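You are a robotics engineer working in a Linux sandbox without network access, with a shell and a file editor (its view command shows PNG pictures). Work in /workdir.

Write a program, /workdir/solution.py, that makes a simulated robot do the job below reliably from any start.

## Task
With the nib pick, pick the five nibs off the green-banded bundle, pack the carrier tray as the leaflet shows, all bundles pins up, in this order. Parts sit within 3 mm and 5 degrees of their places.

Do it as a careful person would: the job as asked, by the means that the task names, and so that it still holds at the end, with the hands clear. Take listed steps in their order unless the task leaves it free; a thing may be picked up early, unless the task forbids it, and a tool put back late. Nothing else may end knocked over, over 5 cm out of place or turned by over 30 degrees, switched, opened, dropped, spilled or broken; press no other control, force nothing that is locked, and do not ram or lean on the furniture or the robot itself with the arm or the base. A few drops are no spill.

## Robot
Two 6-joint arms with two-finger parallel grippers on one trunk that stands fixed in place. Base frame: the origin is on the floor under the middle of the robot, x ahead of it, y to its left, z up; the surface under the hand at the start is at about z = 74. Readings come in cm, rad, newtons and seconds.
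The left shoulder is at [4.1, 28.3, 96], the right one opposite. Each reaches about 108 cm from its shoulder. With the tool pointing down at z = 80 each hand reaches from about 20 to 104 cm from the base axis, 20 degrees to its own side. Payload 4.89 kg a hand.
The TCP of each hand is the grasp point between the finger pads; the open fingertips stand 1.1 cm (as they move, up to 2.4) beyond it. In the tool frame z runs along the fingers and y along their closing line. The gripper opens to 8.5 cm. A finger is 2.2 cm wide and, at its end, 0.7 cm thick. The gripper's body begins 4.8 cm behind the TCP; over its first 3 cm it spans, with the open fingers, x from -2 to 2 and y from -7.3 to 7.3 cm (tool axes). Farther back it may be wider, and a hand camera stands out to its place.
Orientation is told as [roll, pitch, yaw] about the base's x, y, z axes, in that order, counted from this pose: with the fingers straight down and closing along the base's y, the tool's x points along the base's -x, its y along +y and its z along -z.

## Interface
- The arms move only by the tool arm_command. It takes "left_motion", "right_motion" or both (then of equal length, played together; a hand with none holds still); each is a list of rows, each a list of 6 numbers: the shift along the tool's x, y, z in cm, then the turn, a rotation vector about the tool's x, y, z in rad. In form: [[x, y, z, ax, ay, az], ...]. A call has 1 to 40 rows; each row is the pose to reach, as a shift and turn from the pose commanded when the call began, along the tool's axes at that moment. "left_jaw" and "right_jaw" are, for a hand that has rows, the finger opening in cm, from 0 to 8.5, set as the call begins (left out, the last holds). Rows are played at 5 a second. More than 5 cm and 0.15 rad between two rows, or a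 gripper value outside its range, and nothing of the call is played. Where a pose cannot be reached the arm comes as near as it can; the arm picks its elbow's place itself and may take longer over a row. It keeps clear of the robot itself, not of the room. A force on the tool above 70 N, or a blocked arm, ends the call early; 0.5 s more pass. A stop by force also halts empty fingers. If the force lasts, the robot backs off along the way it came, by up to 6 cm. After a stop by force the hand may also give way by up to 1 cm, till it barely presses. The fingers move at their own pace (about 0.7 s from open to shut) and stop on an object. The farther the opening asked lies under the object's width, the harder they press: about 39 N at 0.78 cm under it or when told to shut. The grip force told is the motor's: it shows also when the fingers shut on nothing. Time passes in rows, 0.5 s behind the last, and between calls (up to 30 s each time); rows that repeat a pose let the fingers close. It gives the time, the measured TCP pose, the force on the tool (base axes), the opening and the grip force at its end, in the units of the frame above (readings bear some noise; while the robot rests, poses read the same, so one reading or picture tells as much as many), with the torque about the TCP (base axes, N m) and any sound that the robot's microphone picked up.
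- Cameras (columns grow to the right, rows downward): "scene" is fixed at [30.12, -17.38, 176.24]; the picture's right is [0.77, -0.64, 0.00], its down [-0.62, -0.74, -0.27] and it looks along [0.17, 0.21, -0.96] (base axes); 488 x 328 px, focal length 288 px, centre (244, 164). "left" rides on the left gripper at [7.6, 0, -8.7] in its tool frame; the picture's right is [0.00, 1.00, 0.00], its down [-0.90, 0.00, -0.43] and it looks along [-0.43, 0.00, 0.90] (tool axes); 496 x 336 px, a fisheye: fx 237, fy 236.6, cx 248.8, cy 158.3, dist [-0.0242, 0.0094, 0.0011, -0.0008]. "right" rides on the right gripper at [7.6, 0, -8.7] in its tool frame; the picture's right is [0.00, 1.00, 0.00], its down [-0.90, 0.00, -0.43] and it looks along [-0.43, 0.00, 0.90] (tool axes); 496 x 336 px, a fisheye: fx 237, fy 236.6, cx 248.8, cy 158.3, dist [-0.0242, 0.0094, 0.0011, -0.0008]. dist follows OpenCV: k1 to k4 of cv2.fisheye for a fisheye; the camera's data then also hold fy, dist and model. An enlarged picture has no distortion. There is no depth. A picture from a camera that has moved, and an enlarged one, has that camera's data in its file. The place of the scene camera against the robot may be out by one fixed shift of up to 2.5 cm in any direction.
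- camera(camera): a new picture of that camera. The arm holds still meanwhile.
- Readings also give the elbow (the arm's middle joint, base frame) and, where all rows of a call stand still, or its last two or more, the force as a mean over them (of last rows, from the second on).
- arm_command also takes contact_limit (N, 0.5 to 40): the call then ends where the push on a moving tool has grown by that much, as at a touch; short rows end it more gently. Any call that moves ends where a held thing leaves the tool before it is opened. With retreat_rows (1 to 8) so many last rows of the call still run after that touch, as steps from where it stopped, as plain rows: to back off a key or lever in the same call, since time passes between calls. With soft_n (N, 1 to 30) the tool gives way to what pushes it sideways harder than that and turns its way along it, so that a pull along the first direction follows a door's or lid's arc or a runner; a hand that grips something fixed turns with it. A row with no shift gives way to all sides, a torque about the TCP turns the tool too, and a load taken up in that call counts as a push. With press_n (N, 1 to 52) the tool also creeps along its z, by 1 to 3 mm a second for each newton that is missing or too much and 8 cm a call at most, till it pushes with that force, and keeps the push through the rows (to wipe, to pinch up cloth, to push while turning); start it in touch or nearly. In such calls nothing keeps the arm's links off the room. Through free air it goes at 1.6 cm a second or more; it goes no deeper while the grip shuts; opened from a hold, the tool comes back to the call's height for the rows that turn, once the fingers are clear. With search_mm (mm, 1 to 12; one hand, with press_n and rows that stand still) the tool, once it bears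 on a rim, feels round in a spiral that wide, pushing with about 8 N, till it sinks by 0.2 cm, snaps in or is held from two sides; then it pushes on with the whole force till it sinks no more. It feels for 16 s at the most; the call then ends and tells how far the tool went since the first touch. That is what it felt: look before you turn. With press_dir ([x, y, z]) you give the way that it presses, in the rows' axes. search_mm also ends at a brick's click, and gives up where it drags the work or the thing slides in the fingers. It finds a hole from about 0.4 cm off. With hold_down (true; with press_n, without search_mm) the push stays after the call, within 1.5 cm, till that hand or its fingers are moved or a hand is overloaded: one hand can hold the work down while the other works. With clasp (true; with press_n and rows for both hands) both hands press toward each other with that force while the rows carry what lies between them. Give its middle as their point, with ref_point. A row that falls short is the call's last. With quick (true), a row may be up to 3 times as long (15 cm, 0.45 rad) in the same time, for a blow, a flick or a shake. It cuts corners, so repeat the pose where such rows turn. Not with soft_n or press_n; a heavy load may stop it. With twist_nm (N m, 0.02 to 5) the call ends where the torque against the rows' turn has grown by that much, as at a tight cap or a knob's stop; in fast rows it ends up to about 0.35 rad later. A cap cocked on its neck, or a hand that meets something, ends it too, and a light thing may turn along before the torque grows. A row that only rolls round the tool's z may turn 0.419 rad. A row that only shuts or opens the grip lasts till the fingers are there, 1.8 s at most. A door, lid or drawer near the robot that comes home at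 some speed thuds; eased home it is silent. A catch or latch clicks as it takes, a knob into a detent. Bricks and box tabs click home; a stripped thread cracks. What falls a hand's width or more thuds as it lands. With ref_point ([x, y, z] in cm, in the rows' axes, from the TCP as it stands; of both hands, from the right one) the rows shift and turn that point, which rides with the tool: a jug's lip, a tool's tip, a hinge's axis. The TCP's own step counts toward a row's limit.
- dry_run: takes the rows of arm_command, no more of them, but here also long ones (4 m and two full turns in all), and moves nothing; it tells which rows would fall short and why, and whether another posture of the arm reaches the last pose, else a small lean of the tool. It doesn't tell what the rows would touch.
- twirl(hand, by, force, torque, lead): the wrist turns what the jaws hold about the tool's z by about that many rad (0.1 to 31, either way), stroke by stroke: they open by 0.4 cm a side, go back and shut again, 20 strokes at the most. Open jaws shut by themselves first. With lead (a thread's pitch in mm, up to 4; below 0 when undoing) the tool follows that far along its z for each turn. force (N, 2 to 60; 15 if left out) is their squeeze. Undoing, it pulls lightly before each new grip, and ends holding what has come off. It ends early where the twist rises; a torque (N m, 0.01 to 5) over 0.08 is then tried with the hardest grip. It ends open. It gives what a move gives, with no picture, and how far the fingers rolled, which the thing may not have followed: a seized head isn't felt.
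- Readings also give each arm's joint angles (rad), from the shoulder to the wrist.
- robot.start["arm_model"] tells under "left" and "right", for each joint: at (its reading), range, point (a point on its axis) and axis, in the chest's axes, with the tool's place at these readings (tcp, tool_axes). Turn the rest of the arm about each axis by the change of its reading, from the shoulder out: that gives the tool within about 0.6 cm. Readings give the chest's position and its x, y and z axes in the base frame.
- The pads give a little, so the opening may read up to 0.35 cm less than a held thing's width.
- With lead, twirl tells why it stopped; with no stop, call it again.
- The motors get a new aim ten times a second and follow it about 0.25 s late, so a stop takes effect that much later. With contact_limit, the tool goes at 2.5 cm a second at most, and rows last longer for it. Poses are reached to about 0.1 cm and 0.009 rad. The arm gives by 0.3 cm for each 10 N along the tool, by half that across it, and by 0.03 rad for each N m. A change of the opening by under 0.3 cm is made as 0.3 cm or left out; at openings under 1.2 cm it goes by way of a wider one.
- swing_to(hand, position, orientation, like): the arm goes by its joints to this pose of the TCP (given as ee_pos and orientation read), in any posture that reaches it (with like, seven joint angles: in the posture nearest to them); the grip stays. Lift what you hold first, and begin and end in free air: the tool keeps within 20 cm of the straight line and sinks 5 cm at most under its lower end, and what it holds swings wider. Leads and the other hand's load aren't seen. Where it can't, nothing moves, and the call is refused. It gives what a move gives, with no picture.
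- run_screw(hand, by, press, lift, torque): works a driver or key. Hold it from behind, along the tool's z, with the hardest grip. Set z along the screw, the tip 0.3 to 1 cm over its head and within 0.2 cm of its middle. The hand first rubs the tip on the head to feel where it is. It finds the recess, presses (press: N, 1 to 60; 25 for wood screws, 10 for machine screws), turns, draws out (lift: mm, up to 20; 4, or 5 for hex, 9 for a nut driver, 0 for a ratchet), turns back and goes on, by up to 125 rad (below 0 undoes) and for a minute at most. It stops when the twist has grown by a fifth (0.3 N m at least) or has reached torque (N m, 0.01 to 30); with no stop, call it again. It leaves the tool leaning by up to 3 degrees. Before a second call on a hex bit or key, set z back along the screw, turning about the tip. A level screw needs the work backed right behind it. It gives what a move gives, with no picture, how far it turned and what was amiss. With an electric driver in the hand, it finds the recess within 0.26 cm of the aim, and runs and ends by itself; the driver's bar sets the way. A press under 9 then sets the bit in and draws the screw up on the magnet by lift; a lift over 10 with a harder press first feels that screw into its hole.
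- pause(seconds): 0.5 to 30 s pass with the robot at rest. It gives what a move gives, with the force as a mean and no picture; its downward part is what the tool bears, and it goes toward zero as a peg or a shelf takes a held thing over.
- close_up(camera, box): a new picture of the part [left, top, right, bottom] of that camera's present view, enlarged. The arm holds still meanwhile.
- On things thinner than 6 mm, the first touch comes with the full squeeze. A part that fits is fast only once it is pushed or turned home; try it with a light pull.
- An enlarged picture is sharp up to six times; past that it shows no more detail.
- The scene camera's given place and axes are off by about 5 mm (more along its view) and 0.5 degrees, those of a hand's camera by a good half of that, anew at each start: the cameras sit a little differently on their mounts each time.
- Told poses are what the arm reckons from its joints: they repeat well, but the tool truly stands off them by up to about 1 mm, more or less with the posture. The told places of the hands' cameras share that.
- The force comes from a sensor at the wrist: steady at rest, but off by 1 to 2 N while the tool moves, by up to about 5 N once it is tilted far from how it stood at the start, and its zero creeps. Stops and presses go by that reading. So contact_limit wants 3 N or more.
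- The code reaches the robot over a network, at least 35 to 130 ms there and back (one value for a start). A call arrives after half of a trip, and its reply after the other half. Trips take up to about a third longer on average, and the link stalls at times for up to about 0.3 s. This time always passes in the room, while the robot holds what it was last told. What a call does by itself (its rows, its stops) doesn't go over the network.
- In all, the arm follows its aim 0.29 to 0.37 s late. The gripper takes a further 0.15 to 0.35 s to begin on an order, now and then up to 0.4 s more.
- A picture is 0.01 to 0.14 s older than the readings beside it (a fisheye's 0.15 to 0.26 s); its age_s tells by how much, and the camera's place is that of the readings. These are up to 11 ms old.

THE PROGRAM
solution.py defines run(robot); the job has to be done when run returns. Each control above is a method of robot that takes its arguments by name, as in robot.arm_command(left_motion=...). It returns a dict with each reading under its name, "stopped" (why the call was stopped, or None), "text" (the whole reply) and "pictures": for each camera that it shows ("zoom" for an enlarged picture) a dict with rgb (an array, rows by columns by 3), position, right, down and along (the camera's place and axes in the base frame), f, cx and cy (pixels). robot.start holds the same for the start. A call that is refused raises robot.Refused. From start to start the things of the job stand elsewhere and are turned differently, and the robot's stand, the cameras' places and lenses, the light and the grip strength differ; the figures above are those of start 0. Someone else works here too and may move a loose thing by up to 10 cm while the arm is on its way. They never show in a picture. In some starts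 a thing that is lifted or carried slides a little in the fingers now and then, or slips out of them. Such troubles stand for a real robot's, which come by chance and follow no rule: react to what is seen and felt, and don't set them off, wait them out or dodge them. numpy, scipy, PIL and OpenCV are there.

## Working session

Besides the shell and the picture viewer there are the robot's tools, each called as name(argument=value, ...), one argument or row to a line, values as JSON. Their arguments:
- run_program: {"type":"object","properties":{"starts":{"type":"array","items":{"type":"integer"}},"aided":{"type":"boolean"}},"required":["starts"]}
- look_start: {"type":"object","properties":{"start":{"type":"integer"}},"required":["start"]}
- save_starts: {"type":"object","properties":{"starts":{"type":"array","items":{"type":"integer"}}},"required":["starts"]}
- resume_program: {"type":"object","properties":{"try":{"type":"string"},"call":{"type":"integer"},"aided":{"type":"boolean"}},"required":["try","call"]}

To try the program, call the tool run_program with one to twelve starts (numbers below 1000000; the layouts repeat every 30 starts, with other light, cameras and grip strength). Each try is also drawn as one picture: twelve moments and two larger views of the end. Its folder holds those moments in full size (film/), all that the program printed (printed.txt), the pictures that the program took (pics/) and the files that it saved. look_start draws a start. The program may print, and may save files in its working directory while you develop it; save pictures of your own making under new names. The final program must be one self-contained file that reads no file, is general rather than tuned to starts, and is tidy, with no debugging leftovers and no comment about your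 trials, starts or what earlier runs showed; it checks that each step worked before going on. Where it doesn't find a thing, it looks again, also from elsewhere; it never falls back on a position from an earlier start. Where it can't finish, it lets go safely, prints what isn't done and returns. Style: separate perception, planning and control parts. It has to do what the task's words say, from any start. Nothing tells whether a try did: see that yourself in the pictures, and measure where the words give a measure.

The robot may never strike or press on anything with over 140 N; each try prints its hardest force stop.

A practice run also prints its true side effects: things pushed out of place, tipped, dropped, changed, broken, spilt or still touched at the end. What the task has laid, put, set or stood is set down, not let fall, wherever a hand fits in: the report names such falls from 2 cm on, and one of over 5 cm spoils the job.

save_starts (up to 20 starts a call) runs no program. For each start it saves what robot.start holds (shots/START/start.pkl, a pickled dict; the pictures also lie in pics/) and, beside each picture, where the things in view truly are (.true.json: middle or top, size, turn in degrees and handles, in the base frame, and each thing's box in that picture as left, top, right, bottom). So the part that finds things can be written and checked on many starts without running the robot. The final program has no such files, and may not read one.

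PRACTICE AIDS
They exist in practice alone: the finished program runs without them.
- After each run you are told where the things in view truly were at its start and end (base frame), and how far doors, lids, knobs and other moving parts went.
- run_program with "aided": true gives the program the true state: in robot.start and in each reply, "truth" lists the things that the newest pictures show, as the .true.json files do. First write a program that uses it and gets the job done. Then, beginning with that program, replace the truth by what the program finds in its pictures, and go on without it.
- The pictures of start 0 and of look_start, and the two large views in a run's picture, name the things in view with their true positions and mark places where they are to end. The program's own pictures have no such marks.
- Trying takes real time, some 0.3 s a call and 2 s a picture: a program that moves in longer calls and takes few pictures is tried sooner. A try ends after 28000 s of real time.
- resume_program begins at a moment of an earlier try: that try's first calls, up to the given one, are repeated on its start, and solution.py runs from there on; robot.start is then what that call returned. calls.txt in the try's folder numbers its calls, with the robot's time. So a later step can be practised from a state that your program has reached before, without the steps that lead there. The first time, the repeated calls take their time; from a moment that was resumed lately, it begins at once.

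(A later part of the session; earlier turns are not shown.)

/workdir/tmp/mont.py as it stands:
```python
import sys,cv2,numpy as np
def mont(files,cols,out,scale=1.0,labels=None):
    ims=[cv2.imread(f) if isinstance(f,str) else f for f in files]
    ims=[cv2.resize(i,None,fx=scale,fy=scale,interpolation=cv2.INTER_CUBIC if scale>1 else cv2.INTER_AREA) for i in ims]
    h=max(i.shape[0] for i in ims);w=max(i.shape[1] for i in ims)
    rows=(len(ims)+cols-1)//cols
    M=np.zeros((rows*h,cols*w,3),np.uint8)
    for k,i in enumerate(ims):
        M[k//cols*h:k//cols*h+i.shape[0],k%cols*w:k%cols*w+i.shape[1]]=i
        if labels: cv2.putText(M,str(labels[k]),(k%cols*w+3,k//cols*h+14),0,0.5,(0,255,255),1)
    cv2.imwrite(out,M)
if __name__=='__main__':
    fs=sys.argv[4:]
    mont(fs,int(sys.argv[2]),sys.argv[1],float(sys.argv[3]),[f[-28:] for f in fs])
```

```bash
cd /workdir; cat > base.py <<'E'
import numpy as np, cv2, json, pickle
from scipy.spatial.transform import Rotation as Rot
R0=np.diag([-1.,1,-1])
def rpy2R(o): return Rot.from_euler('xyz',o).as_matrix()@R0
def Rz(a): return Rot.from_rotvec([0,0,a]).as_matrix()
def Ry(a): return Rot.from_rotvec([0,a,0]).as_matrix()
def Rx(a): return Rot.from_rotvec([a,0,0]).as_matrix()
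def project(c,P):
    P=np.atleast_2d(P)-c['position']
    x,y,z=P@c['right'],P@c['down'],P@c['along']
    if c.get('model')=='fisheye':
        r=np.hypot(x,y); th=np.arctan2(r,z); k=c['dist']
        d=th*(1+k[0]*th**2+k[1]*th**4+k[2]*th**6+k[3]*th**8)/np.maximum(r,1e-9)
        return np.c_[c['cx']+c['f']*x*d,c['cy']+c['fy']*y*d]
    return np.c_[c['cx']+c['f']*x/z,c['cy']+c.get('fy',c['f'])*y/z]
class Bot:
    def __init__(s,r):
        s.r=r; s.last=r.start
        s.p={h:np.array(r.start[h+'_ee_pos'],float) for h in('left','right')}
        s.R={h:rpy2R(r.start[h+'_orientation']) for h in('left','right')}
        s.cam=dict(r.start['pictures']); s.n=0
    def move(s,h,p=None,R=None,jaw=None,step=4.5,rstep=0.14,**kw):
        p=s.p[h] if p is None else np.array(p,float); R=s.R[h] if R is None else R
        d=s.R[h].T@(p-s.p[h]); w=Rot.from_matrix(s.R[h].T@R).as_rotvec()
        n=int(max(1,np.ceil(np.linalg.norm(d)/step),np.ceil(np.linalg.norm(w)/rstep)))
        rows=[list(map(float,np.r_[d,w]*(i+1)/n)) for i in range(n)]
        a={h+'_motion':rows}
        if jaw is not None: a[h+'_jaw']=jaw
        o=s.r.arm_command(**a,**kw); s.last=o
        s.cam.update(o.get('pictures',{}))
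        if o['stopped']:
            print('STOP',o['stopped'])
            s.p[h]=np.array(o[h+'_ee_pos']); s.R[h]=rpy2R(o[h+'_orientation'])
        else: s.p[h]=p; s.R[h]=R
        return o
    def shot(s,c):
        o=s.r.camera(camera=c); s.cam[c]=o['pictures'][c]; return s.cam[c]
    def zoom(s,c,P,size,name=None):
        u=project(s.cam[c],np.array(P,float))[0]
        H,W=s.cam[c]['rgb'].shape[:2]
        w=size;hh=size*H/W
        l=min(max(u[0]-w/2,0),W-w);t=min(max(u[1]-hh/2,0),H-hh)
        o=s.r.close_up(camera=c,box=[float(l),float(t),float(l+w),float(t+hh)])
        z=o['pictures']['zoom']
        if name: cv2.imwrite(name+'.png',z['rgb'][...,::-1]); pickle.dump(z,open(name+'.pkl','wb'))
        return z,o
    def look_from(s,h,target,dist,R,jaw=None):
        ax=R@np.array([-0.43,0,0.903]); c=np.array(target)-ax*dist
        s.move(h,c-R@np.array([7.6,0,-8.7]),R,jaw)
        return s.shot(h)
E
cat base.py > solution.py; cat >> solution.py <<'E'
def run(robot):
    b=Bot(robot)
    print([k for k in dir(robot) if not k.startswith('_')])
    o=b.move('left',[55,35,110]); print(o['text']); print(o.keys(), o['pictures'].keys())
    b.look_from('right',[93,-2,82],40,Ry(-0.35)@R0)
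    print(b.last['text'])
    z,o=b.zoom('right',[93,-2,82],330,'leaf')
    print(o['text'],{k:(v if k!='rgb' else v.shape) for k,v in z.items()})
    for i,y in enumerate([11,2,-7,-15]):
        for j,(x,zz) in enumerate([(97,86),(90,78)]):
            b.zoom('right',[x,y,zz],100,f'leaf{i}{j}')
    b.look_from('right',[70.9,-1.4,76],28,R0)
    b.zoom('right',[70.9,-1.4,76],300,'tray')
    b.look_from('right',[48,-6.2,76],22,R0)
    b.zoom('right',[48,-6.2,76],180,'pick')
    b.zoom('right',[48,-12,76],80,'pick1')
    b.zoom('right',[48,-1,76],80,'pick2')
    b.look_from('right',[75,-26,78],30,R0)
    b.zoom('right',[75,-26,78],300,'hood')
    b.look_from('right',[52,-33,78],25,R0)
    b.zoom('right',[52,-33,78],300,'bin')
    b.zoom('right',[47.8,-28.4,80],100,'b0')
    b.zoom('right',[55.6,-27.8,76.3],100,'b1')
    b.zoom('right',[56.3,-38.2,80],100,'b2')
    b.look_from('left',[72,24,76],24,Ry(-0.3)@R0)
    b.zoom('left',[72,24,76],240,'rack')
    b.look_from('left',[46,9,76],22,R0)
    b.zoom('left',[46,9,76],110,'green0')
    b.look_from('left',[46,9,76],22,Ry(-0.4)@R0)
    b.zoom('left',[46,9,76],110,'green1')
    b.move('left',[46,15,100],R0)
    b.look_from('left',[46,9,76],22,Rz(-1.5)@R0)
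    b.zoom('left',[46,9,76],110,'green2')
E
python3 - <<'E'
import json
for s in list(range(20,34))+[36,45,49,60,75,105]:
    t=json.load(open(f'/workdir/shots/{s}/pics/000_scene.true.json'))['things']
    print(s,' | '.join(f"{x['name'][:4]} {x['centre']} y{x['yaw']:.0f} t{x['tilt']}" for x in t if 'picked' not in x['name']), [x['tilt'] for x in t if 'picked' in x['name']])
E
```

```text
20 nib  [53.0, -16.2, 75.7] y-90 t0 | gree [51.9, -3.5, 76.0] y135 t90 | carr [76.5, -14.8, 76.2] y52 t0 | slot [68.9, 13.8, 75.9] y-93 t0 | slot [75.3, 14.0, 76.3] y-90 t0 | slot [78.7, 14.0, 76.3] y-90 t180 | slot [82.1, 14.0, 76.3] y-90 t180 | dust [82.6, -43.8, 77.2] y-8 t0 [90, 0, 90, 90, 0, 90, 90, 0]
21 nib  [48.0, -6.2, 75.7] y-90 t0 | gree [53.9, 2.7, 76.0] y169 t90 | carr [75.3, 4.3, 76.2] y18 t0 | slot [66.9, 24.0, 76.3] y-90 t0 | slot [70.3, 24.0, 76.3] y-90 t0 | slot [73.7, 24.0, 76.3] y-90 t180 | slot [77.1, 24.0, 76.3] y-90 t180 | dust [76.9, -16.5, 77.2] y90 t0 [90, 0, 90, 90, 0, 90, 90, 0]
22 nib  [58.0, -1.2, 75.7] y-90 t0 | gree [56.2, 9.3, 76.0] y-178 t90 | carr [76.8, 2.3, 76.2] y10 t0 | slot [76.9, 29.0, 76.3] y-90 t0 | slot [80.3, 29.0, 76.3] y-90 t0 | slot [83.7, 29.0, 76.3] y-90 t180 | slot [87.1, 29.0, 76.3] y-90 t180 | dust [89.1, -21.6, 77.2] y177 t0 [90, 0, 90, 90, 0, 90, 90, 0]
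23 nib  [48.0, -11.2, 75.7] y-90 t0 | gree [47.6, -0.1, 76.0] y180 t90 | carr [67.8, -5.9, 76.2] y-170 t0 | slot [66.9, 19.0, 76.3] y-90 t0 | slot [70.3, 19.0, 76.3] y-90 t0 | slot [73.7, 19.0, 76.3] y-90 t180 | slot [77.1, 19.0, 76.3] y-90 t180 | dust [75.8, -36.0, 77.2] y73 t0 [90, 0, 90, 90, 0, 90, 90, 0]
24 nib  [48.0, -16.2, 75.7] y-90 t0 | gree [49.6, -3.6, 76.0] y154 t90 | carr [71.2, -10.1, 76.2] y-162 t0 | slot [66.9, 14.0, 76.3] y-90 t0 | slot [81.8, 10.1, 75.9] y-97 t0 | slot [73.7, 14.0, 76.3] y-90 t180 | slot [77.1, 14.0, 76.3] y-90 t180 | dust [80.4, -44.4, 77.2] y-171 t0 [90, 0, 90, 90, 0, 90, 90, 0]
25 nib  [48.0, -16.2, 75.7] y-90 t0 | gree [54.9, -4.6, 76.0] y166 t90 | carr [70.4, -10.3, 76.2] y-180 t0 | slot [66.9, 14.0, 76.3] y-90 t0 | slot [70.3, 14.0, 76.3] y-90 t0 | slot [73.7, 14.0, 76.3] y-90 t180 | slot [77.1, 14.0, 76.3] y-90 t180 | dust [83.7, -43.9, 77.2] y91 t0 [90, 0, 90, 90, 0, 90, 90, 0]
26 nib  [68.0, -1.2, 75.7] y-90 t0 | gree [69.6, 11.6, 76.0] y-169 t90 | carr [89.8, 5.6, 76.2] y165 t0 | slot [86.9, 29.0, 76.3] y-90 t0 | slot [90.3, 29.0, 76.3] y-90 t0 | slot [93.7, 29.0, 76.3] y-90 t180 | slot [97.1, 29.0, 76.3] y-90 t180 | dust [94.7, -18.3, 77.2] y-63 t0 [90, 0, 90, 90, 0, 90, 90, 0]
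27 nib  [63.0, -11.2, 75.7] y-90 t0 | gree [62.1, -0.8, 76.0] y-172 t90 | carr [78.6, -4.2, 76.2] y-90 t0 | slot [81.9, 19.0, 76.3] y-90 t0 | slot [85.3, 19.0, 76.3] y-90 t0 | slot [88.7, 19.0, 76.3] y-90 t180 | slot [92.1, 19.0, 76.3] y-90 t180 | dust [89.8, -24.4, 77.2] y98 t0 [90, 0, 90, 90, 0, 90, 90, 0]
28 nib  [58.0, -1.2, 75.7] y-90 t0 | gree [65.3, 4.6, 76.0] y168 t90 | carr [82.6, 4.7, 76.2] y-101 t0 | slot [76.9, 29.0, 76.3] y-90 t0 | slot [91.7, 25.1, 75.9] y-91 t0 | slot [83.7, 29.0, 76.3] y-90 t180 | slot [87.1, 29.0, 76.3] y-90 t180 | dust [83.7, -21.6, 77.2] y-89 t0 [90, 0, 90, 90, 0, 90, 90, 0]
29 nib  [53.0, -1.2, 75.7] y-90 t0 | gree [50.3, 9.9, 76.0] y170 t90 | carr [69.2, 0.9, 76.2] y95 t0 | slot [71.9, 29.0, 76.3] y-90 t0 | slot [86.2, 19.0, 75.9] y-90 t0 | slot [78.7, 29.0, 76.3] y-90 t180 | slot [82.1, 29.0, 76.3] y-90 t180 | dust [80.4, -23.5, 77.2] y-93 t0 [90, 0, 90, 90, 0, 90, 90, 0]
30 nib  [48.0, -6.2, 75.7] y-90 t0 | gree [46.0, 9.0, 76.0] y159 t90 | carr [70.9, -1.4, 76.2] y40 t0 | slot [66.9, 24.0, 76.3] y-90 t0 | slot [70.3, 24.0, 76.3] y-90 t0 | slot [73.7, 24.0, 76.3] y-90 t180 | slot [77.1, 24.0, 76.3] y-90 t180 | dust [75.1, -26.3, 77.2] y-83 t0 [90, 0, 90, 90, 0, 90, 90, 0]
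31 nib  [58.0, -6.2, 75.7] y-90 t0 | gree [56.7, 8.4, 76.0] y176 t90 | carr [78.8, 2.1, 76.2] y-99 t0 | slot [76.9, 24.0, 76.3] y-90 t0 | slot [80.3, 24.0, 76.3] y-90 t0 | slot [83.7, 24.0, 76.3] y-90 t180 | slot [87.1, 24.0, 76.3] y-90 t180 | dust [85.6, -31.8, 77.2] y-44 t0 [90, 0, 90, 90, 0, 90, 90, 0]
32 nib  [68.0, -11.2, 75.7] y-90 t0 | gree [69.8, 2.6, 76.0] y-170 t90 | carr [88.1, -4.4, 76.2] y-139 t0 | slot [85.3, 18.5, 75.9] y-90 t0 | slot [90.3, 19.0, 76.3] y-90 t0 | slot [93.7, 19.0, 76.3] y-90 t180 | slot [97.1, 19.2, 76.3] y-90 t180 | dust [100.5, -34.8, 77.2] y80 t0 [90, 0, 90, 90, 0, 90, 90, 0]
33 nib  [58.0, -16.2, 75.7] y-90 t0 | gree [60.1, -3.8, 76.0] y177 t90 | carr [75.9, -10.6, 76.2] y-80 t0 | slot [73.9, 11.9, 75.9] y-89 t0 | slot [80.3, 14.0, 76.3] y-90 t0 | slot [83.7, 14.0, 76.3] y-90 t180 | slot [87.1, 14.0, 76.3] y-90 t180 | dust [84.3, -40.5, 77.2] y171 t0 [90, 0, 90, 90, 0, 90, 90, 0]
36 nib  [68.0, -6.2, 75.7] y-90 t0 | gree [67.7, 8.8, 76.0] y161 t90 | carr [82.3, 2.3, 76.2] y-87 t0 | slot [86.9, 24.0, 76.3] y-90 t0 | slot [100.6, 23.6, 75.9] y-79 t0 | slot [93.7, 24.0, 76.3] y-90 t180 | slot [97.1, 24.0, 76.3] y-90 t180 | dust [94.7, -18.8, 77.2] y-173 t0 [90, 0, 90, 90, 0, 90, 90, 0]
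45 nib  [58.0, -16.2, 75.7] y-90 t0 | gree [59.2, -5.0, 76.0] y174 t90 | carr [76.6, -7.4, 76.2] y130 t0 | slot [73.5, 14.6, 74.1] y-91 t90 | slot [80.3, 14.0, 76.3] y-90 t0 | slot [83.7, 14.0, 76.3] y-90 t180 | slot [87.1, 14.0, 76.3] y-90 t180 | dust [82.6, -39.2, 77.2] y-81 t0 [90, 0, 90, 90, 0, 90, 90, 0]
49 nib  [68.0, -1.2, 75.7] y-90 t0 | gree [68.4, 13.2, 76.0] y160 t90 | carr [97.4, 0.3, 76.2] y1 t0 | slot [85.6, 27.7, 75.9] y-90 t0 | slot [101.8, 26.1, 75.9] y-107 t0 | slot [93.7, 29.0, 76.3] y-90 t180 | slot [97.1, 29.0, 76.3] y-90 t180 | dust [95.3, -22.6, 77.2] y-88 t0 [90, 0, 90, 90, 0, 90, 90, 0]
60 nib  [48.0, -6.2, 75.7] y-90 t0 | gree [46.0, 9.0, 76.0] y159 t90 | carr [70.9, -1.4, 76.2] y40 t0 | slot [66.9, 24.0, 76.3] y-90 t0 | slot [70.3, 24.0, 76.3] y-90 t0 | slot [73.7, 24.0, 76.3] y-90 t180 | slot [77.1, 24.0, 76.3] y-90 t180 | dust [75.1, -26.3, 77.2] y-83 t0 [90, 0, 90, 90, 0, 90, 90, 0]
75 nib  [58.0, -16.2, 75.7] y-90 t0 | gree [59.2, -5.0, 76.0] y174 t90 | carr [76.6, -7.4, 76.2] y130 t0 | slot [73.5, 14.6, 74.1] y-91 t90 | slot [80.3, 14.0, 76.3] y-90 t0 | slot [83.7, 14.0, 76.3] y-90 t180 | slot [87.1, 14.0, 76.3] y-90 t180 | dust [82.6, -39.2, 77.2] y-81 t0 [90, 0, 90, 90, 0, 90, 90, 0]
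105 nib  [58.0, -16.2, 75.7] y-90 t0 | gree [59.2, -5.0, 76.0] y174 t90 | carr [76.6, -7.4, 76.2] y130 t0 | slot [73.5, 14.6, 74.1] y-91 t90 | slot [80.3, 14.0, 76.3] y-90 t0 | slot [83.7, 14.0, 76.3] y-90 t180 | slot [87.1, 14.0, 76.3] y-90 t180 | dust [82.6, -39.2, 77.2] y-81 t0 [90, 0, 90, 90, 0, 90, 90, 0]
```

run_program(
  starts=[0],
  aided=true,
)

```text
start 0: the program ran to its end; ended at 26 s after 42 calls; force stops 0; side effects: none; picture: runs/004_start0/film.png
truly, at the start (base frame, cm): nib pick middle [48.0, -6.2, 75.7], turned -90.0 degrees; green-banded bundle middle [46.0, 9.0, 76.0], turned 159.0 degrees; carrier tray middle [70.9, -1.4, 76.2], turned 40.0 degrees; slotted divider middle [66.9, 24.0, 76.3], turned -90.0 degrees; slotted divider middle [70.3, 24.0, 76.3], turned -90.0 degrees; slotted divider middle [73.7, 24.0, 76.3], turned -90.0 degrees; slotted divider middle [77.1, 24.0, 76.3], turned -90.0 degrees; picked tube bundle middle [49.3, 32.6, 76.3], turned -79.0 degrees; picked tube bundle middle [57.0, 33.5, 77.7], turned -44.0 degrees; picked tube bundle middle [50.5, 22.2, 76.3], turned 88.0 degrees; picked tube bundle middle [58.2, 23.1, 76.3], turned -86.0 degrees; picked tube bundle middle [47.8, -28.4, 77.7], turned 74.0 degrees; picked tube bundle middle [55.6, -27.8, 76.3], turned 97.0 degrees; picked tube bundle middle [48.5, -38.7, 76.3], turned -83.0 degrees; picked tube bundle middle [56.3, -38.2, 77.7], turned -166.0 degrees; dust hood middle [75.1, -26.3, 77.2], turned -83.0 degrees
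truly, at the end (base frame, cm): nib pick middle [48.0, -6.2, 75.7], turned -90.0 degrees; green-banded bundle middle [46.0, 9.0, 76.0], turned 159.0 degrees; carrier tray middle [70.9, -1.4, 76.2], turned 40.0 degrees; slotted divider middle [66.9, 24.0, 76.3], turned -90.0 degrees; slotted divider middle [70.3, 24.0, 76.3], turned -90.0 degrees; slotted divider middle [73.7, 24.0, 76.3], turned -90.0 degrees; slotted divider middle [77.1, 24.0, 76.3], turned -90.0 degrees; picked tube bundle middle [49.3, 32.6, 76.3], turned -79.0 degrees; picked tube bundle middle [57.0, 33.5, 77.7], turned -44.0 degrees; picked tube bundle middle [50.5, 22.2, 76.3], turned 88.0 degrees; picked tube bundle middle [58.2, 23.1, 76.3], turned -86.0 degrees; picked tube bundle middle [47.8, -28.4, 77.7], turned 74.0 degrees; picked tube bundle middle [55.6, -27.8, 76.3], turned 97.0 degrees; picked tube bundle middle [48.5, -38.7, 76.3], turned -83.0 degrees; picked tube bundle middle [56.3, -38.2, 77.7], turned -166.0 degrees; dust hood middle [75.1, -26.3, 77.2], turned -83.0 degrees
['Refused', 'start']
t: 1.6
left_ee_pos: [54.93, 34.98, 110.0]
left_orientation: [-0.002, -0.002, 0.0]
left_force: [0.3, 0.0, -0.4]
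left_torque: [0.03, 0.04, 0.0]
left_finger_gap: 8.51
left_finger_force: 0.0
left_joint angles: [-0.133, -0.033, 0.0, 1.714, 1.682, 1.567, -0.133]
left_elbow: [4.69, 41.08, 138.5]
right_ee_pos: [60.3, -29.36, 102.51]
right_orientation: [0.0, 0.0, -0.001]
right_force: [-0.4, 0.1, -0.7]
right_torque: [-0.01, -0.06, 0.0]
right_finger_gap: 8.51
right_finger_force: 0.0
right_joint angles: [-0.014, 0.155, 0.0, 1.707, 1.862, 1.571, -0.012]
right_elbow: [12.59, -41.41, 138.0]
left joints allow a turn about the tool's z of: [2.793, -3.142]
chest position: [-0.01, 0.0, 95.99]
chest axes: [[1.0, 0.0001, 0.0001], [-0.0001, 1.0, -0.0001], [-0.0001, 0.0001, 1.0]]
dict_keys(['stopped', 'text', 't', 'left_ee_pos', 'left_orientation', 'left_force', 'left_torque', 'left_finger_gap', 'left_finger_force', 'left_joint angles', 'left_elbow', 'right_ee_pos', 'right_orientation', 'right_force', 'right_torque', 'right_finger_gap', 'right_finger_force', 'right_joint angles', 'right_elbow', "left joints allow a turn about the tool's z of", 'chest position', 'chest axes', 'truth', 'pictures']) dict_keys([])
t: 3.8
left_ee_pos: [54.93, 35.01, 110.0]
left_orientation: [0.0, 0.0, 0.0]
left_force: [-0.1, 0.1, 0.0]
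left_torque: [0.0, -0.02, 0.0]
left_finger_gap: 8.51
left_finger_force: 0.0
left_joint angles: [-0.133, -0.033, 0.0, 1.712, 1.681, 1.571, -0.131]
left_elbow: [4.69, 41.08, 138.5]
right_ee_pos: [74.53, -1.96, 104.45]
right_orientation: [-0.002, -0.349, -0.002]
right_force: [-0.4, 0.2, -0.2]
right_torque: [0.0, -0.08, -0.01]
right_finger_gap: 8.51
right_finger_force: 0.0
right_joint angles: [0.401, 0.576, 0.0, 1.19, 2.089, 1.707, 0.38]
right_elbow: [27.01, -32.31, 131.6]
right joints allow a turn about the tool's z of: [2.618, -3.316]
chest position: [0.0, 0.0, 95.99]
chest axes: [[1.0, 0.0001, 0.0], [-0.0001, 1.0, -0.0001], [0.0, 0.0001, 1.0]]
1.10 times; it has an f, cx and cy of its own {'position': array([ 64.31,  -2.02, 109.92]), 'right': array([0.    , 1.    , 0.0013]), 'down': array([ 0.6993, -0.001 ,  0.7148]), 'along': array([ 0.7148,  0.0008, -0.6993]), 'f': 261.8, 'cx': 247.8, 'cy': 246.4, 'age_s': 0.214, 'rgb': (496, 496, 3)}
```

```bash
cd /workdir/runs/004_start0; ls . pics film | head -120; cat calls.txt | head -20
```

```text
.:
b0.pkl
b0.png
b1.pkl
b1.png
b2.pkl
b2.png
bin.pkl
bin.png
calls.txt
film
film.png
green0.pkl
green0.png
green1.pkl
green1.png
green2.pkl
green2.png
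hood.pkl
hood.png
leaf.pkl
leaf.png
leaf00.pkl
leaf00.png
leaf01.pkl
leaf01.png
leaf10.pkl
leaf10.png
leaf11.pkl
leaf11.png
leaf20.pkl
leaf20.png
leaf21.pkl
leaf21.png
leaf30.pkl
leaf30.png
leaf31.pkl
leaf31.png
pick.pkl
pick.png
pick1.pkl
pick1.png
pick2.pkl
pick2.png
pics
printed.txt
rack.pkl
rack.png
solution.py
tray.pkl
tray.png

film:
00_0s.png
01_0s.png
02_5s.png
03_5s.png
04_12s.png
05_12s.png
06_17s.png
07_17s.png
08_23s.png
09_23s.png
10_26s.png
11_26s.png

pics:
000_left.json
000_left.png
000_right.json
000_right.png
000_scene.json
000_scene.png
003_right.json
003_right.png
004_zoom.json
004_zoom.png
005_zoom.json
005_zoom.png
006_zoom.json
006_zoom.png
007_zoom.json
007_zoom.png
008_zoom.json
008_zoom.png
009_zoom.json
009_zoom.png
010_zoom.json
010_zoom.png
011_zoom.json
011_zoom.png
013_zoom.json
013_zoom.png
015_right.json
015_right.png
016_zoom.json
016_zoom.png
018_right.json
018_right.png
019_zoom.json
019_zoom.png
020_zoom.json
020_zoom.png
021_zoom.json
021_zoom.png
024_right.json
024_right.png
025_zoom.json
025_zoom.png
027_right.json
027_right.png
028_zoom.json
028_zoom.png
029_zoom.json
029_zoom.png
030_zoom.json
030_zoom.png
031_zoom.json
031_zoom.png
033_left.json
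1 1.6 s arm_command
2 3.8 s arm_command
3 3.9 s camera
4 4.0 s close_up
5 4.1 s close_up
6 4.3 s close_up
7 4.5 s close_up
8 4.6 s close_up
9 4.7 s close_up
10 4.9 s close_up
11 5.0 s close_up
12 5.2 s close_up
13 6.8 s arm_command
14 6.9 s camera
15 7.0 s close_up
16 8.9 s arm_command
17 9.0 s camera
18 9.1 s close_up
19 9.2 s close_up
20 9.4 s close_up
```

```bash
cd /workdir/runs/004_start0; python3 ../../tmp/mont.py ../../tmp/a.png 4 0.8 leaf00.png leaf10.png leaf20.png leaf30.png leaf01.png leaf11.png leaf21.png leaf31.png; python3 -c "
import cv2
for n in ['leaf00','b0','pick1','tray']: print(cv2.imread(n+'.png').shape)
i=cv2.imread('leaf.png');cv2.imwrite('../../tmp/b.png',cv2.rotate(i,cv2.ROTATE_180))
i=cv2.imread('../../tmp/a.png');cv2.imwrite('../../tmp/a.png',cv2.rotate(i,cv2.ROTATE_180))"; cat pics/005_zoom.json
```

```text
(496, 496, 3)
(496, 496, 3)
(496, 496, 3)
(496, 496, 3)
{"position": [64.31, -2.02, 109.92], "right": [-0.0001, 1.0, 0.0016], "down": [0.6993, -0.0011, 0.7149], "along": [0.7149, 0.0011, -0.6993], "f": 995.7, "cx": -100.3, "cy": 90.2, "age_s": 0.21}
```

View /workdir/tmp/a.png

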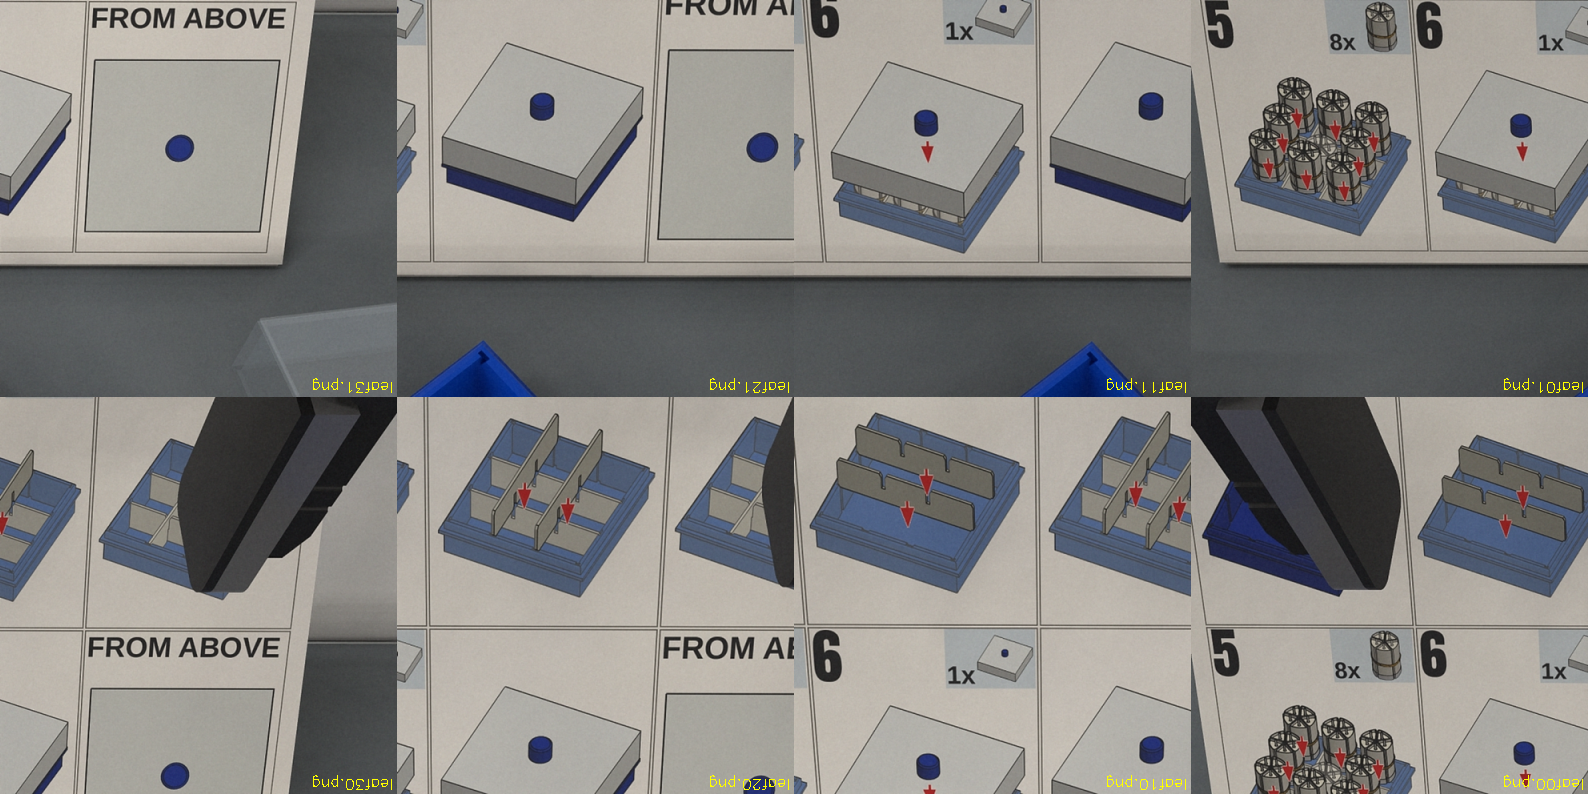

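View /workdir/tmp/b.png

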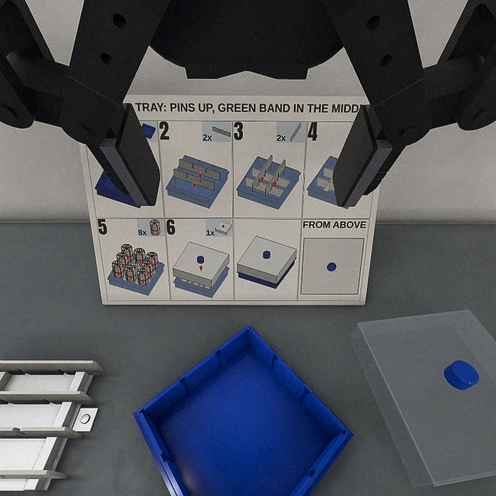

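```bash
cd /workdir/runs/004_start0; python3 ../../tmp/mont.py ../../tmp/a.png 3 1 tray.png hood.png rack.png pick.png pick1.png pick2.png;  python3 ../../tmp/mont.py ../../tmp/b.png 3 1 b0.png b1.png b2.png green0.png green1.png green2.png
```

```text
(no output)
```

View /workdir/tmp/a.png

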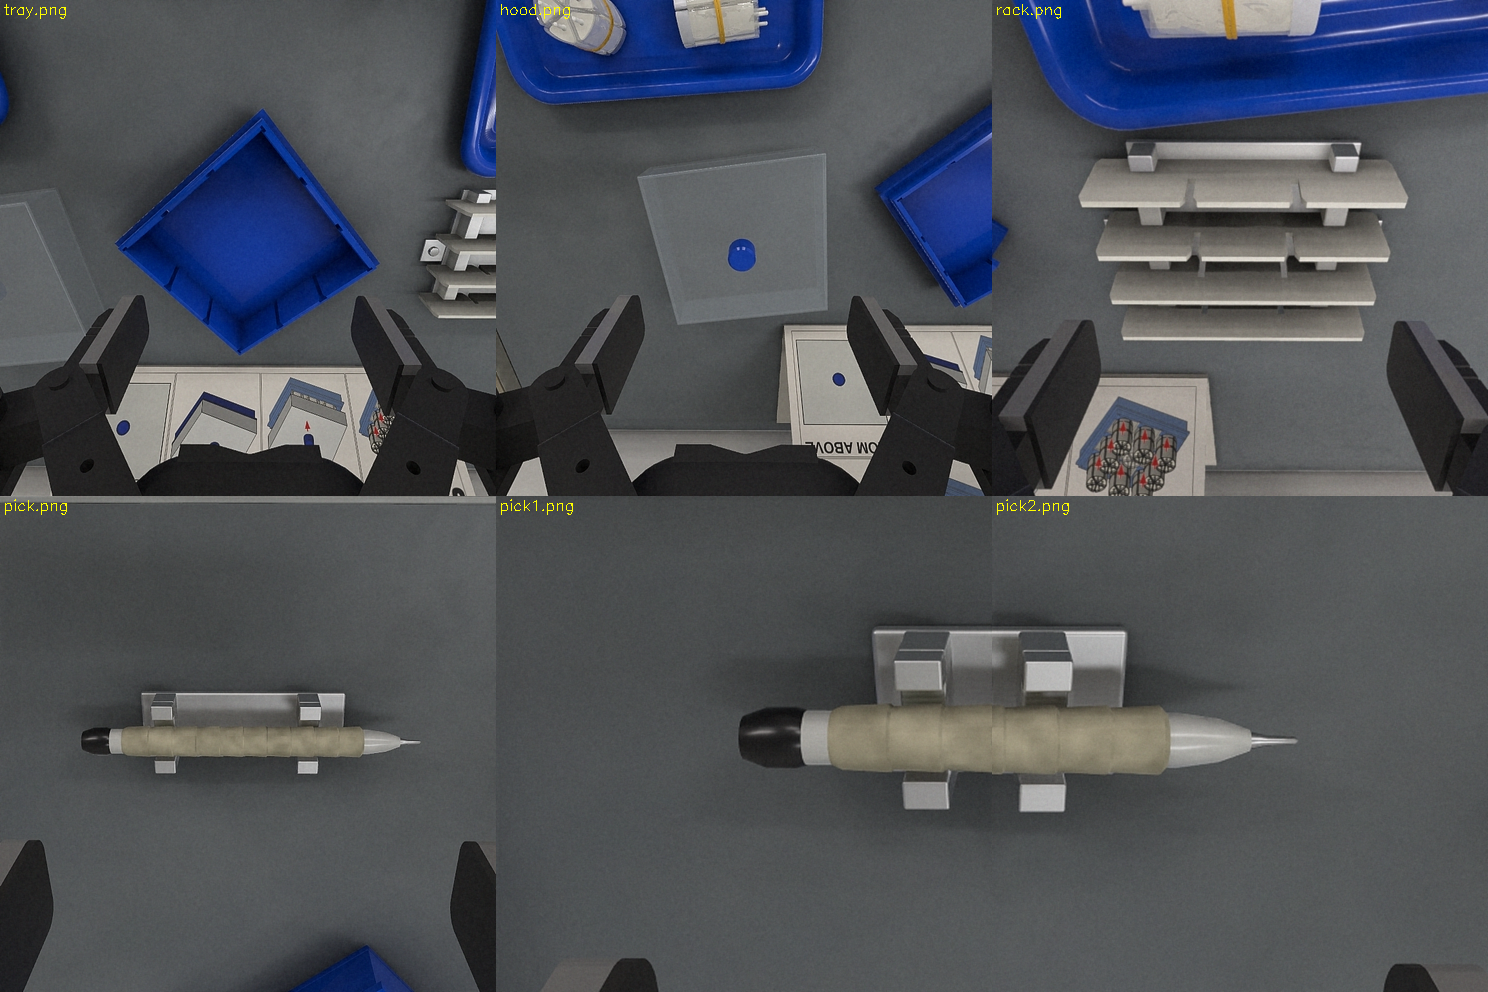

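View /workdir/tmp/b.png

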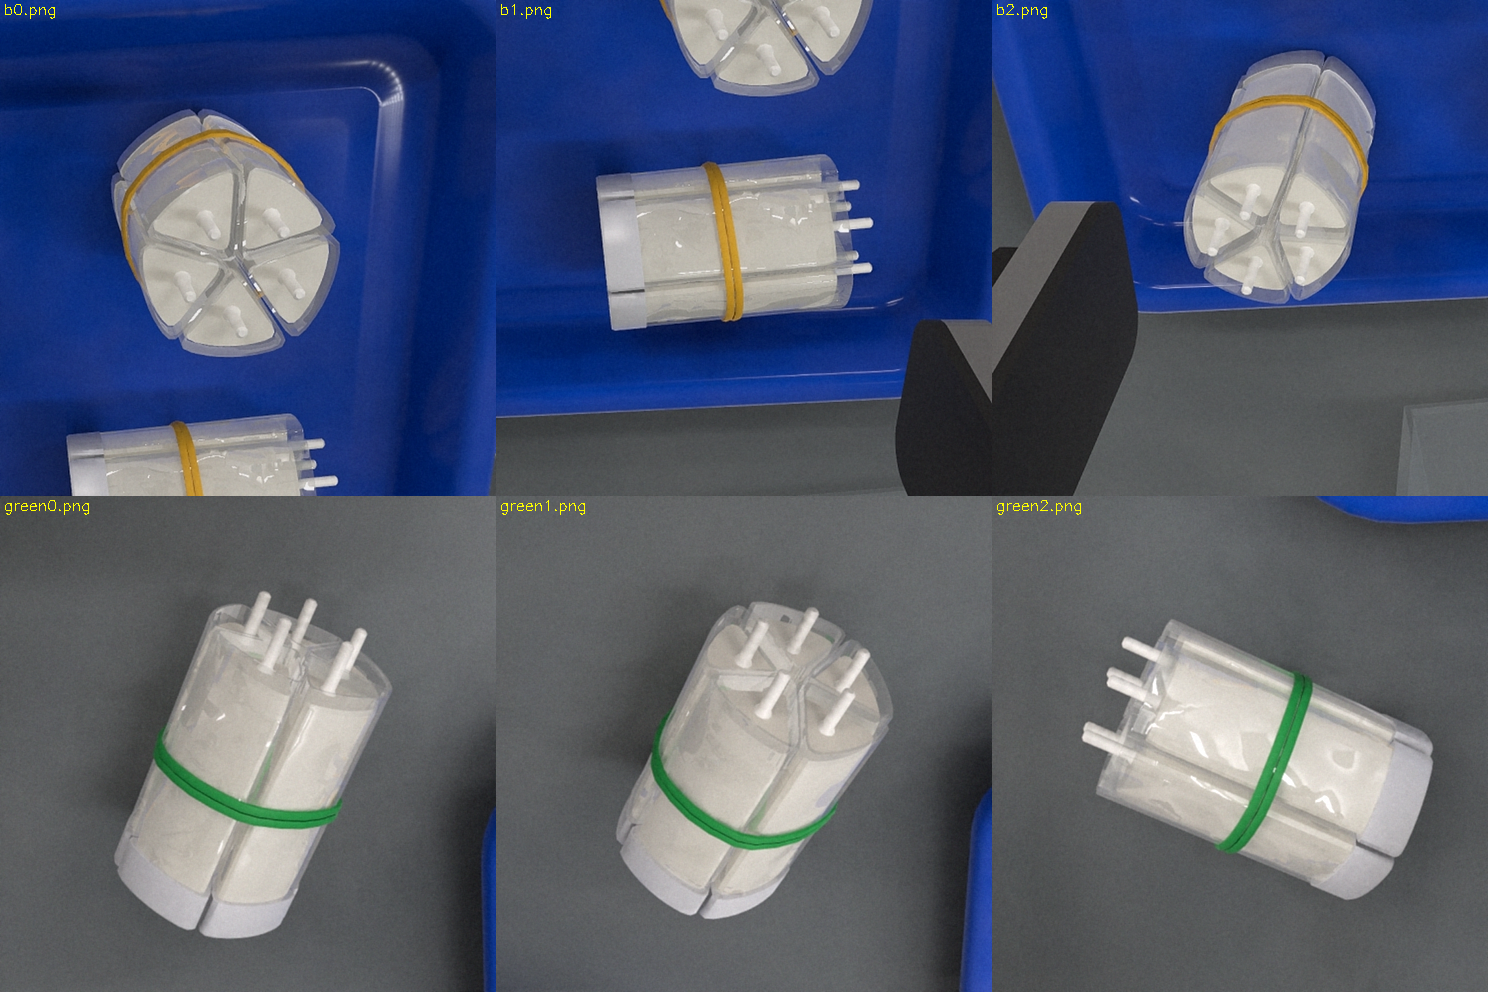

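```bash
cd /workdir; cat base.py > solution.py; cat >> solution.py <<'E'
def run(robot):
    b=Bot(robot)
    print(robot.start['truth'])
    a=np.radians(159); ax=np.array([np.cos(a),np.sin(a),0]); c=np.array([46,9,76.])
    top=c+2.7*ax
    b.move('right',[55,-30,105])
    for i,(yaw,t,d) in enumerate([(a-np.pi,0.45,15),(a-np.pi,-0.3,16),(a-np.pi,-0.6,17),(a-np.pi+0.7,-0.5,17),(a-np.pi-0.7,-0.5,17),(a-np.pi-1.57,0.2,16)]):
        b.look_from('left',top,d,Rz(yaw)@Ry(t)@R0)
        print(b.last['left_ee_pos'])
        b.zoom('left',top,70,f'g{i}')
    b.move('left',[55,30,105],R0)
    top=np.array([47.8,-28.4,80.5])
    for i,(yaw,t,d) in enumerate([(0,0.45,15),(0,-0.2,16),(1.0,-0.5,17)]):
        b.look_from('right',top,d,Rz(yaw)@Ry(t)@R0)
        b.zoom('right',top,70,f'p{i}')
E
```

```text
(no output)
```

run_program(
  starts=[0],
  aided=true,
)

```text
start 0: the program ran to its end; ended at 26 s after 29 calls; force stops 0; side effects: none; picture: runs/005_start0/film.png
truly, at the start (base frame, cm): nib pick middle [48.0, -6.2, 75.7], turned -90.0 degrees; green-banded bundle middle [46.0, 9.0, 76.0], turned 159.0 degrees; carrier tray middle [70.9, -1.4, 76.2], turned 40.0 degrees; slotted divider middle [66.9, 24.0, 76.3], turned -90.0 degrees; slotted divider middle [70.3, 24.0, 76.3], turned -90.0 degrees; slotted divider middle [73.7, 24.0, 76.3], turned -90.0 degrees; slotted divider middle [77.1, 24.0, 76.3], turned -90.0 degrees; picked tube bundle middle [49.3, 32.6, 76.3], turned -79.0 degrees; picked tube bundle middle [57.0, 33.5, 77.7], turned -44.0 degrees; picked tube bundle middle [50.5, 22.2, 76.3], turned 88.0 degrees; picked tube bundle middle [58.2, 23.1, 76.3], turned -86.0 degrees; picked tube bundle middle [47.8, -28.4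, 77.7], turned 74.0 degrees; picked tube bundle middle [55.6, -27.8, 76.3], turned 97.0 degrees; picked tube bundle middle [48.5, -38.7, 76.3], turned -83.0 degrees; picked tube bundle middle [56.3, -38.2, 77.7], turned -166.0 degrees; dust hood middle [75.1, -26.3, 77.2], turned -83.0 degrees
truly, at the end (base frame, cm): nib pick middle [48.0, -6.2, 75.7], turned -90.0 degrees; green-banded bundle middle [46.0, 9.0, 76.0], turned 159.0 degrees; carrier tray middle [70.9, -1.4, 76.2], turned 40.0 degrees; slotted divider middle [66.9, 24.0, 76.3], turned -90.0 degrees; slotted divider middle [70.3, 24.0, 76.3], turned -90.0 degrees; slotted divider middle [73.7, 24.0, 76.3], turned -90.0 degrees; slotted divider middle [77.1, 24.0, 76.3], turned -90.0 degrees; picked tube bundle middle [49.3, 32.6, 76.3], turned -79.0 degrees; picked tube bundle middle [57.0, 33.5, 77.7], turned -44.0 degrees; picked tube bundle middle [50.5, 22.2, 76.3], turned 88.0 degrees; picked tube bundle middle [58.2, 23.1, 76.3], turned -86.0 degrees; picked tube bundle middle [47.8, -28.4, 77.7], turned 74.0 degrees; picked tube bundle middle [55.6, -27.8, 76.3], turned 97.0 degrees; picked tube bundle middle [48.5, -38.7, 76.3], turned -83.0 degrees; picked tube bundle middle [56.3, -38.2, 77.7], turned -166.0 degrees; dust hood middle [75.1, -26.3, 77.2], turned -83.0 degrees
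[{'name': 'nib pick', 'centre': [48.0, -6.2, 75.7], 'size': [12.7, 1.0, 1.0], 'yaw': -90.0, 'tilt': 0, 'foot_top_z': [75.2, 76.2]}, {'name': 'green-banded bundle', 'centre': [46.0, 9.0, 76.0], 'size': [4.0, 4.1, 6.8], 'yaw': 159.0, 'tilt': 90, 'foot_top_z': [74.0, 78.0]}, {'name': 'carrier tray', 'centre': [70.9, -1.4, 76.2], 'size': [16.8, 16.8, 4.4], 'yaw': 40.0, 'tilt': 0, 'foot_top_z': [74.0, 78.4]}, {'name': 'slotted divider', 'centre': [66.9, 24.0, 76.3], 'size': [15.2, 0.3, 3.8], 'yaw': -90.0, 'tilt': 0, 'foot_top_z': [74.4, 78.2]}, {'name': 'slotted divider', 'centre': [70.3, 24.0, 76.3], 'size': [15.2, 0.3, 3.8], 'yaw': -90.0, 'tilt': 0, 'foot_top_z': [74.4, 78.2]}, {'name': 'slotted divider', 'centre': [73.7, 24.0, 76.3], 'size': [15.2, 0.3, 3.8], 'yaw': -90.0, 'tilt': 180, 'foot_top_z': [74.4, 78.2]}, {'name': 'slotted divider', 'centre': [77.1, 24.0, 76.3], 'size': [15.2, 0.3, 3.8], 'yaw': -90.0, 'tilt': 180, 'foot_top_z': [74.4, 78.2]}, {'name': 'picked tube bundle', 'centre': [49.3, 32.6, 76.3], 'size': [4.0, 4.1, 6.8], 'yaw': -79.0, 'tilt': 90, 'foot_top_z': [74.3, 78.3]}, {'name': 'picked tube bundle', 'centre': [57.0, 33.5, 77.7], 'size': [4.0, 4.1, 6.8], 'yaw': -44.0, 'tilt': 0, 'foot_top_z': [74.3, 81.0]}, {'name': 'picked tube bundle', 'centre': [50.5, 22.2, 76.3], 'size': [4.0, 4.1, 6.8], 'yaw': 88.0, 'tilt': 90, 'foot_top_z': [74.3, 78.3]}, {'name': 'picked tube bundle', 'centre': [58.2, 23.1, 76.3], 'size': [4.0, 4.1, 6.8], 'yaw': -86.0, 'tilt': 90, 'foot_top_z': [74.3, 78.3]}, {'name': 'picked tube bundle', 'centre': [47.8, -28.4, 77.7], 'size': [4.0, 4.1, 6.8], 'yaw': 74.0, 'tilt': 0, 'foot_top_z': [74.3, 81.0]}, {'name': 'picked tube bundle', 'centre': [55.6, -27.8, 76.3], 'size': [4.0, 4.1, 6.8], 'yaw': 97.0, 'tilt': 90, 'foot_top_z': [74.3, 78.3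]}, {'name': 'picked tube bundle', 'centre': [48.5, -38.7, 76.3], 'size': [4.0, 4.1, 6.8], 'yaw': -83.0, 'tilt': 90, 'foot_top_z': [74.3, 78.3]}, {'name': 'picked tube bundle', 'centre': [56.3, -38.2, 77.7], 'size': [4.0, 4.1, 6.8], 'yaw': -166.0, 'tilt': 0, 'foot_top_z': [74.3, 81.0]}, {'name': 'dust hood', 'centre': [75.1, -26.3, 77.2], 'size': [16.7, 16.7, 6.5], 'yaw': -83.0, 'tilt': 0, 'foot_top_z': [74.0, 80.5]}]
[46.42, 8.88, 79.85]
[42.5, 10.32, 81.68]
[40.23, 11.18, 81.65]
[40.67, 9.03, 82.03]
[42.03, 12.57, 81.99]
[42.85, 8.24, 81.55]
```

```bash
cd /workdir/runs/005_start0; python3 ../../tmp/mont.py ../../tmp/a.png 3 1 g?.png p?.png
```

```text
(no output)
```

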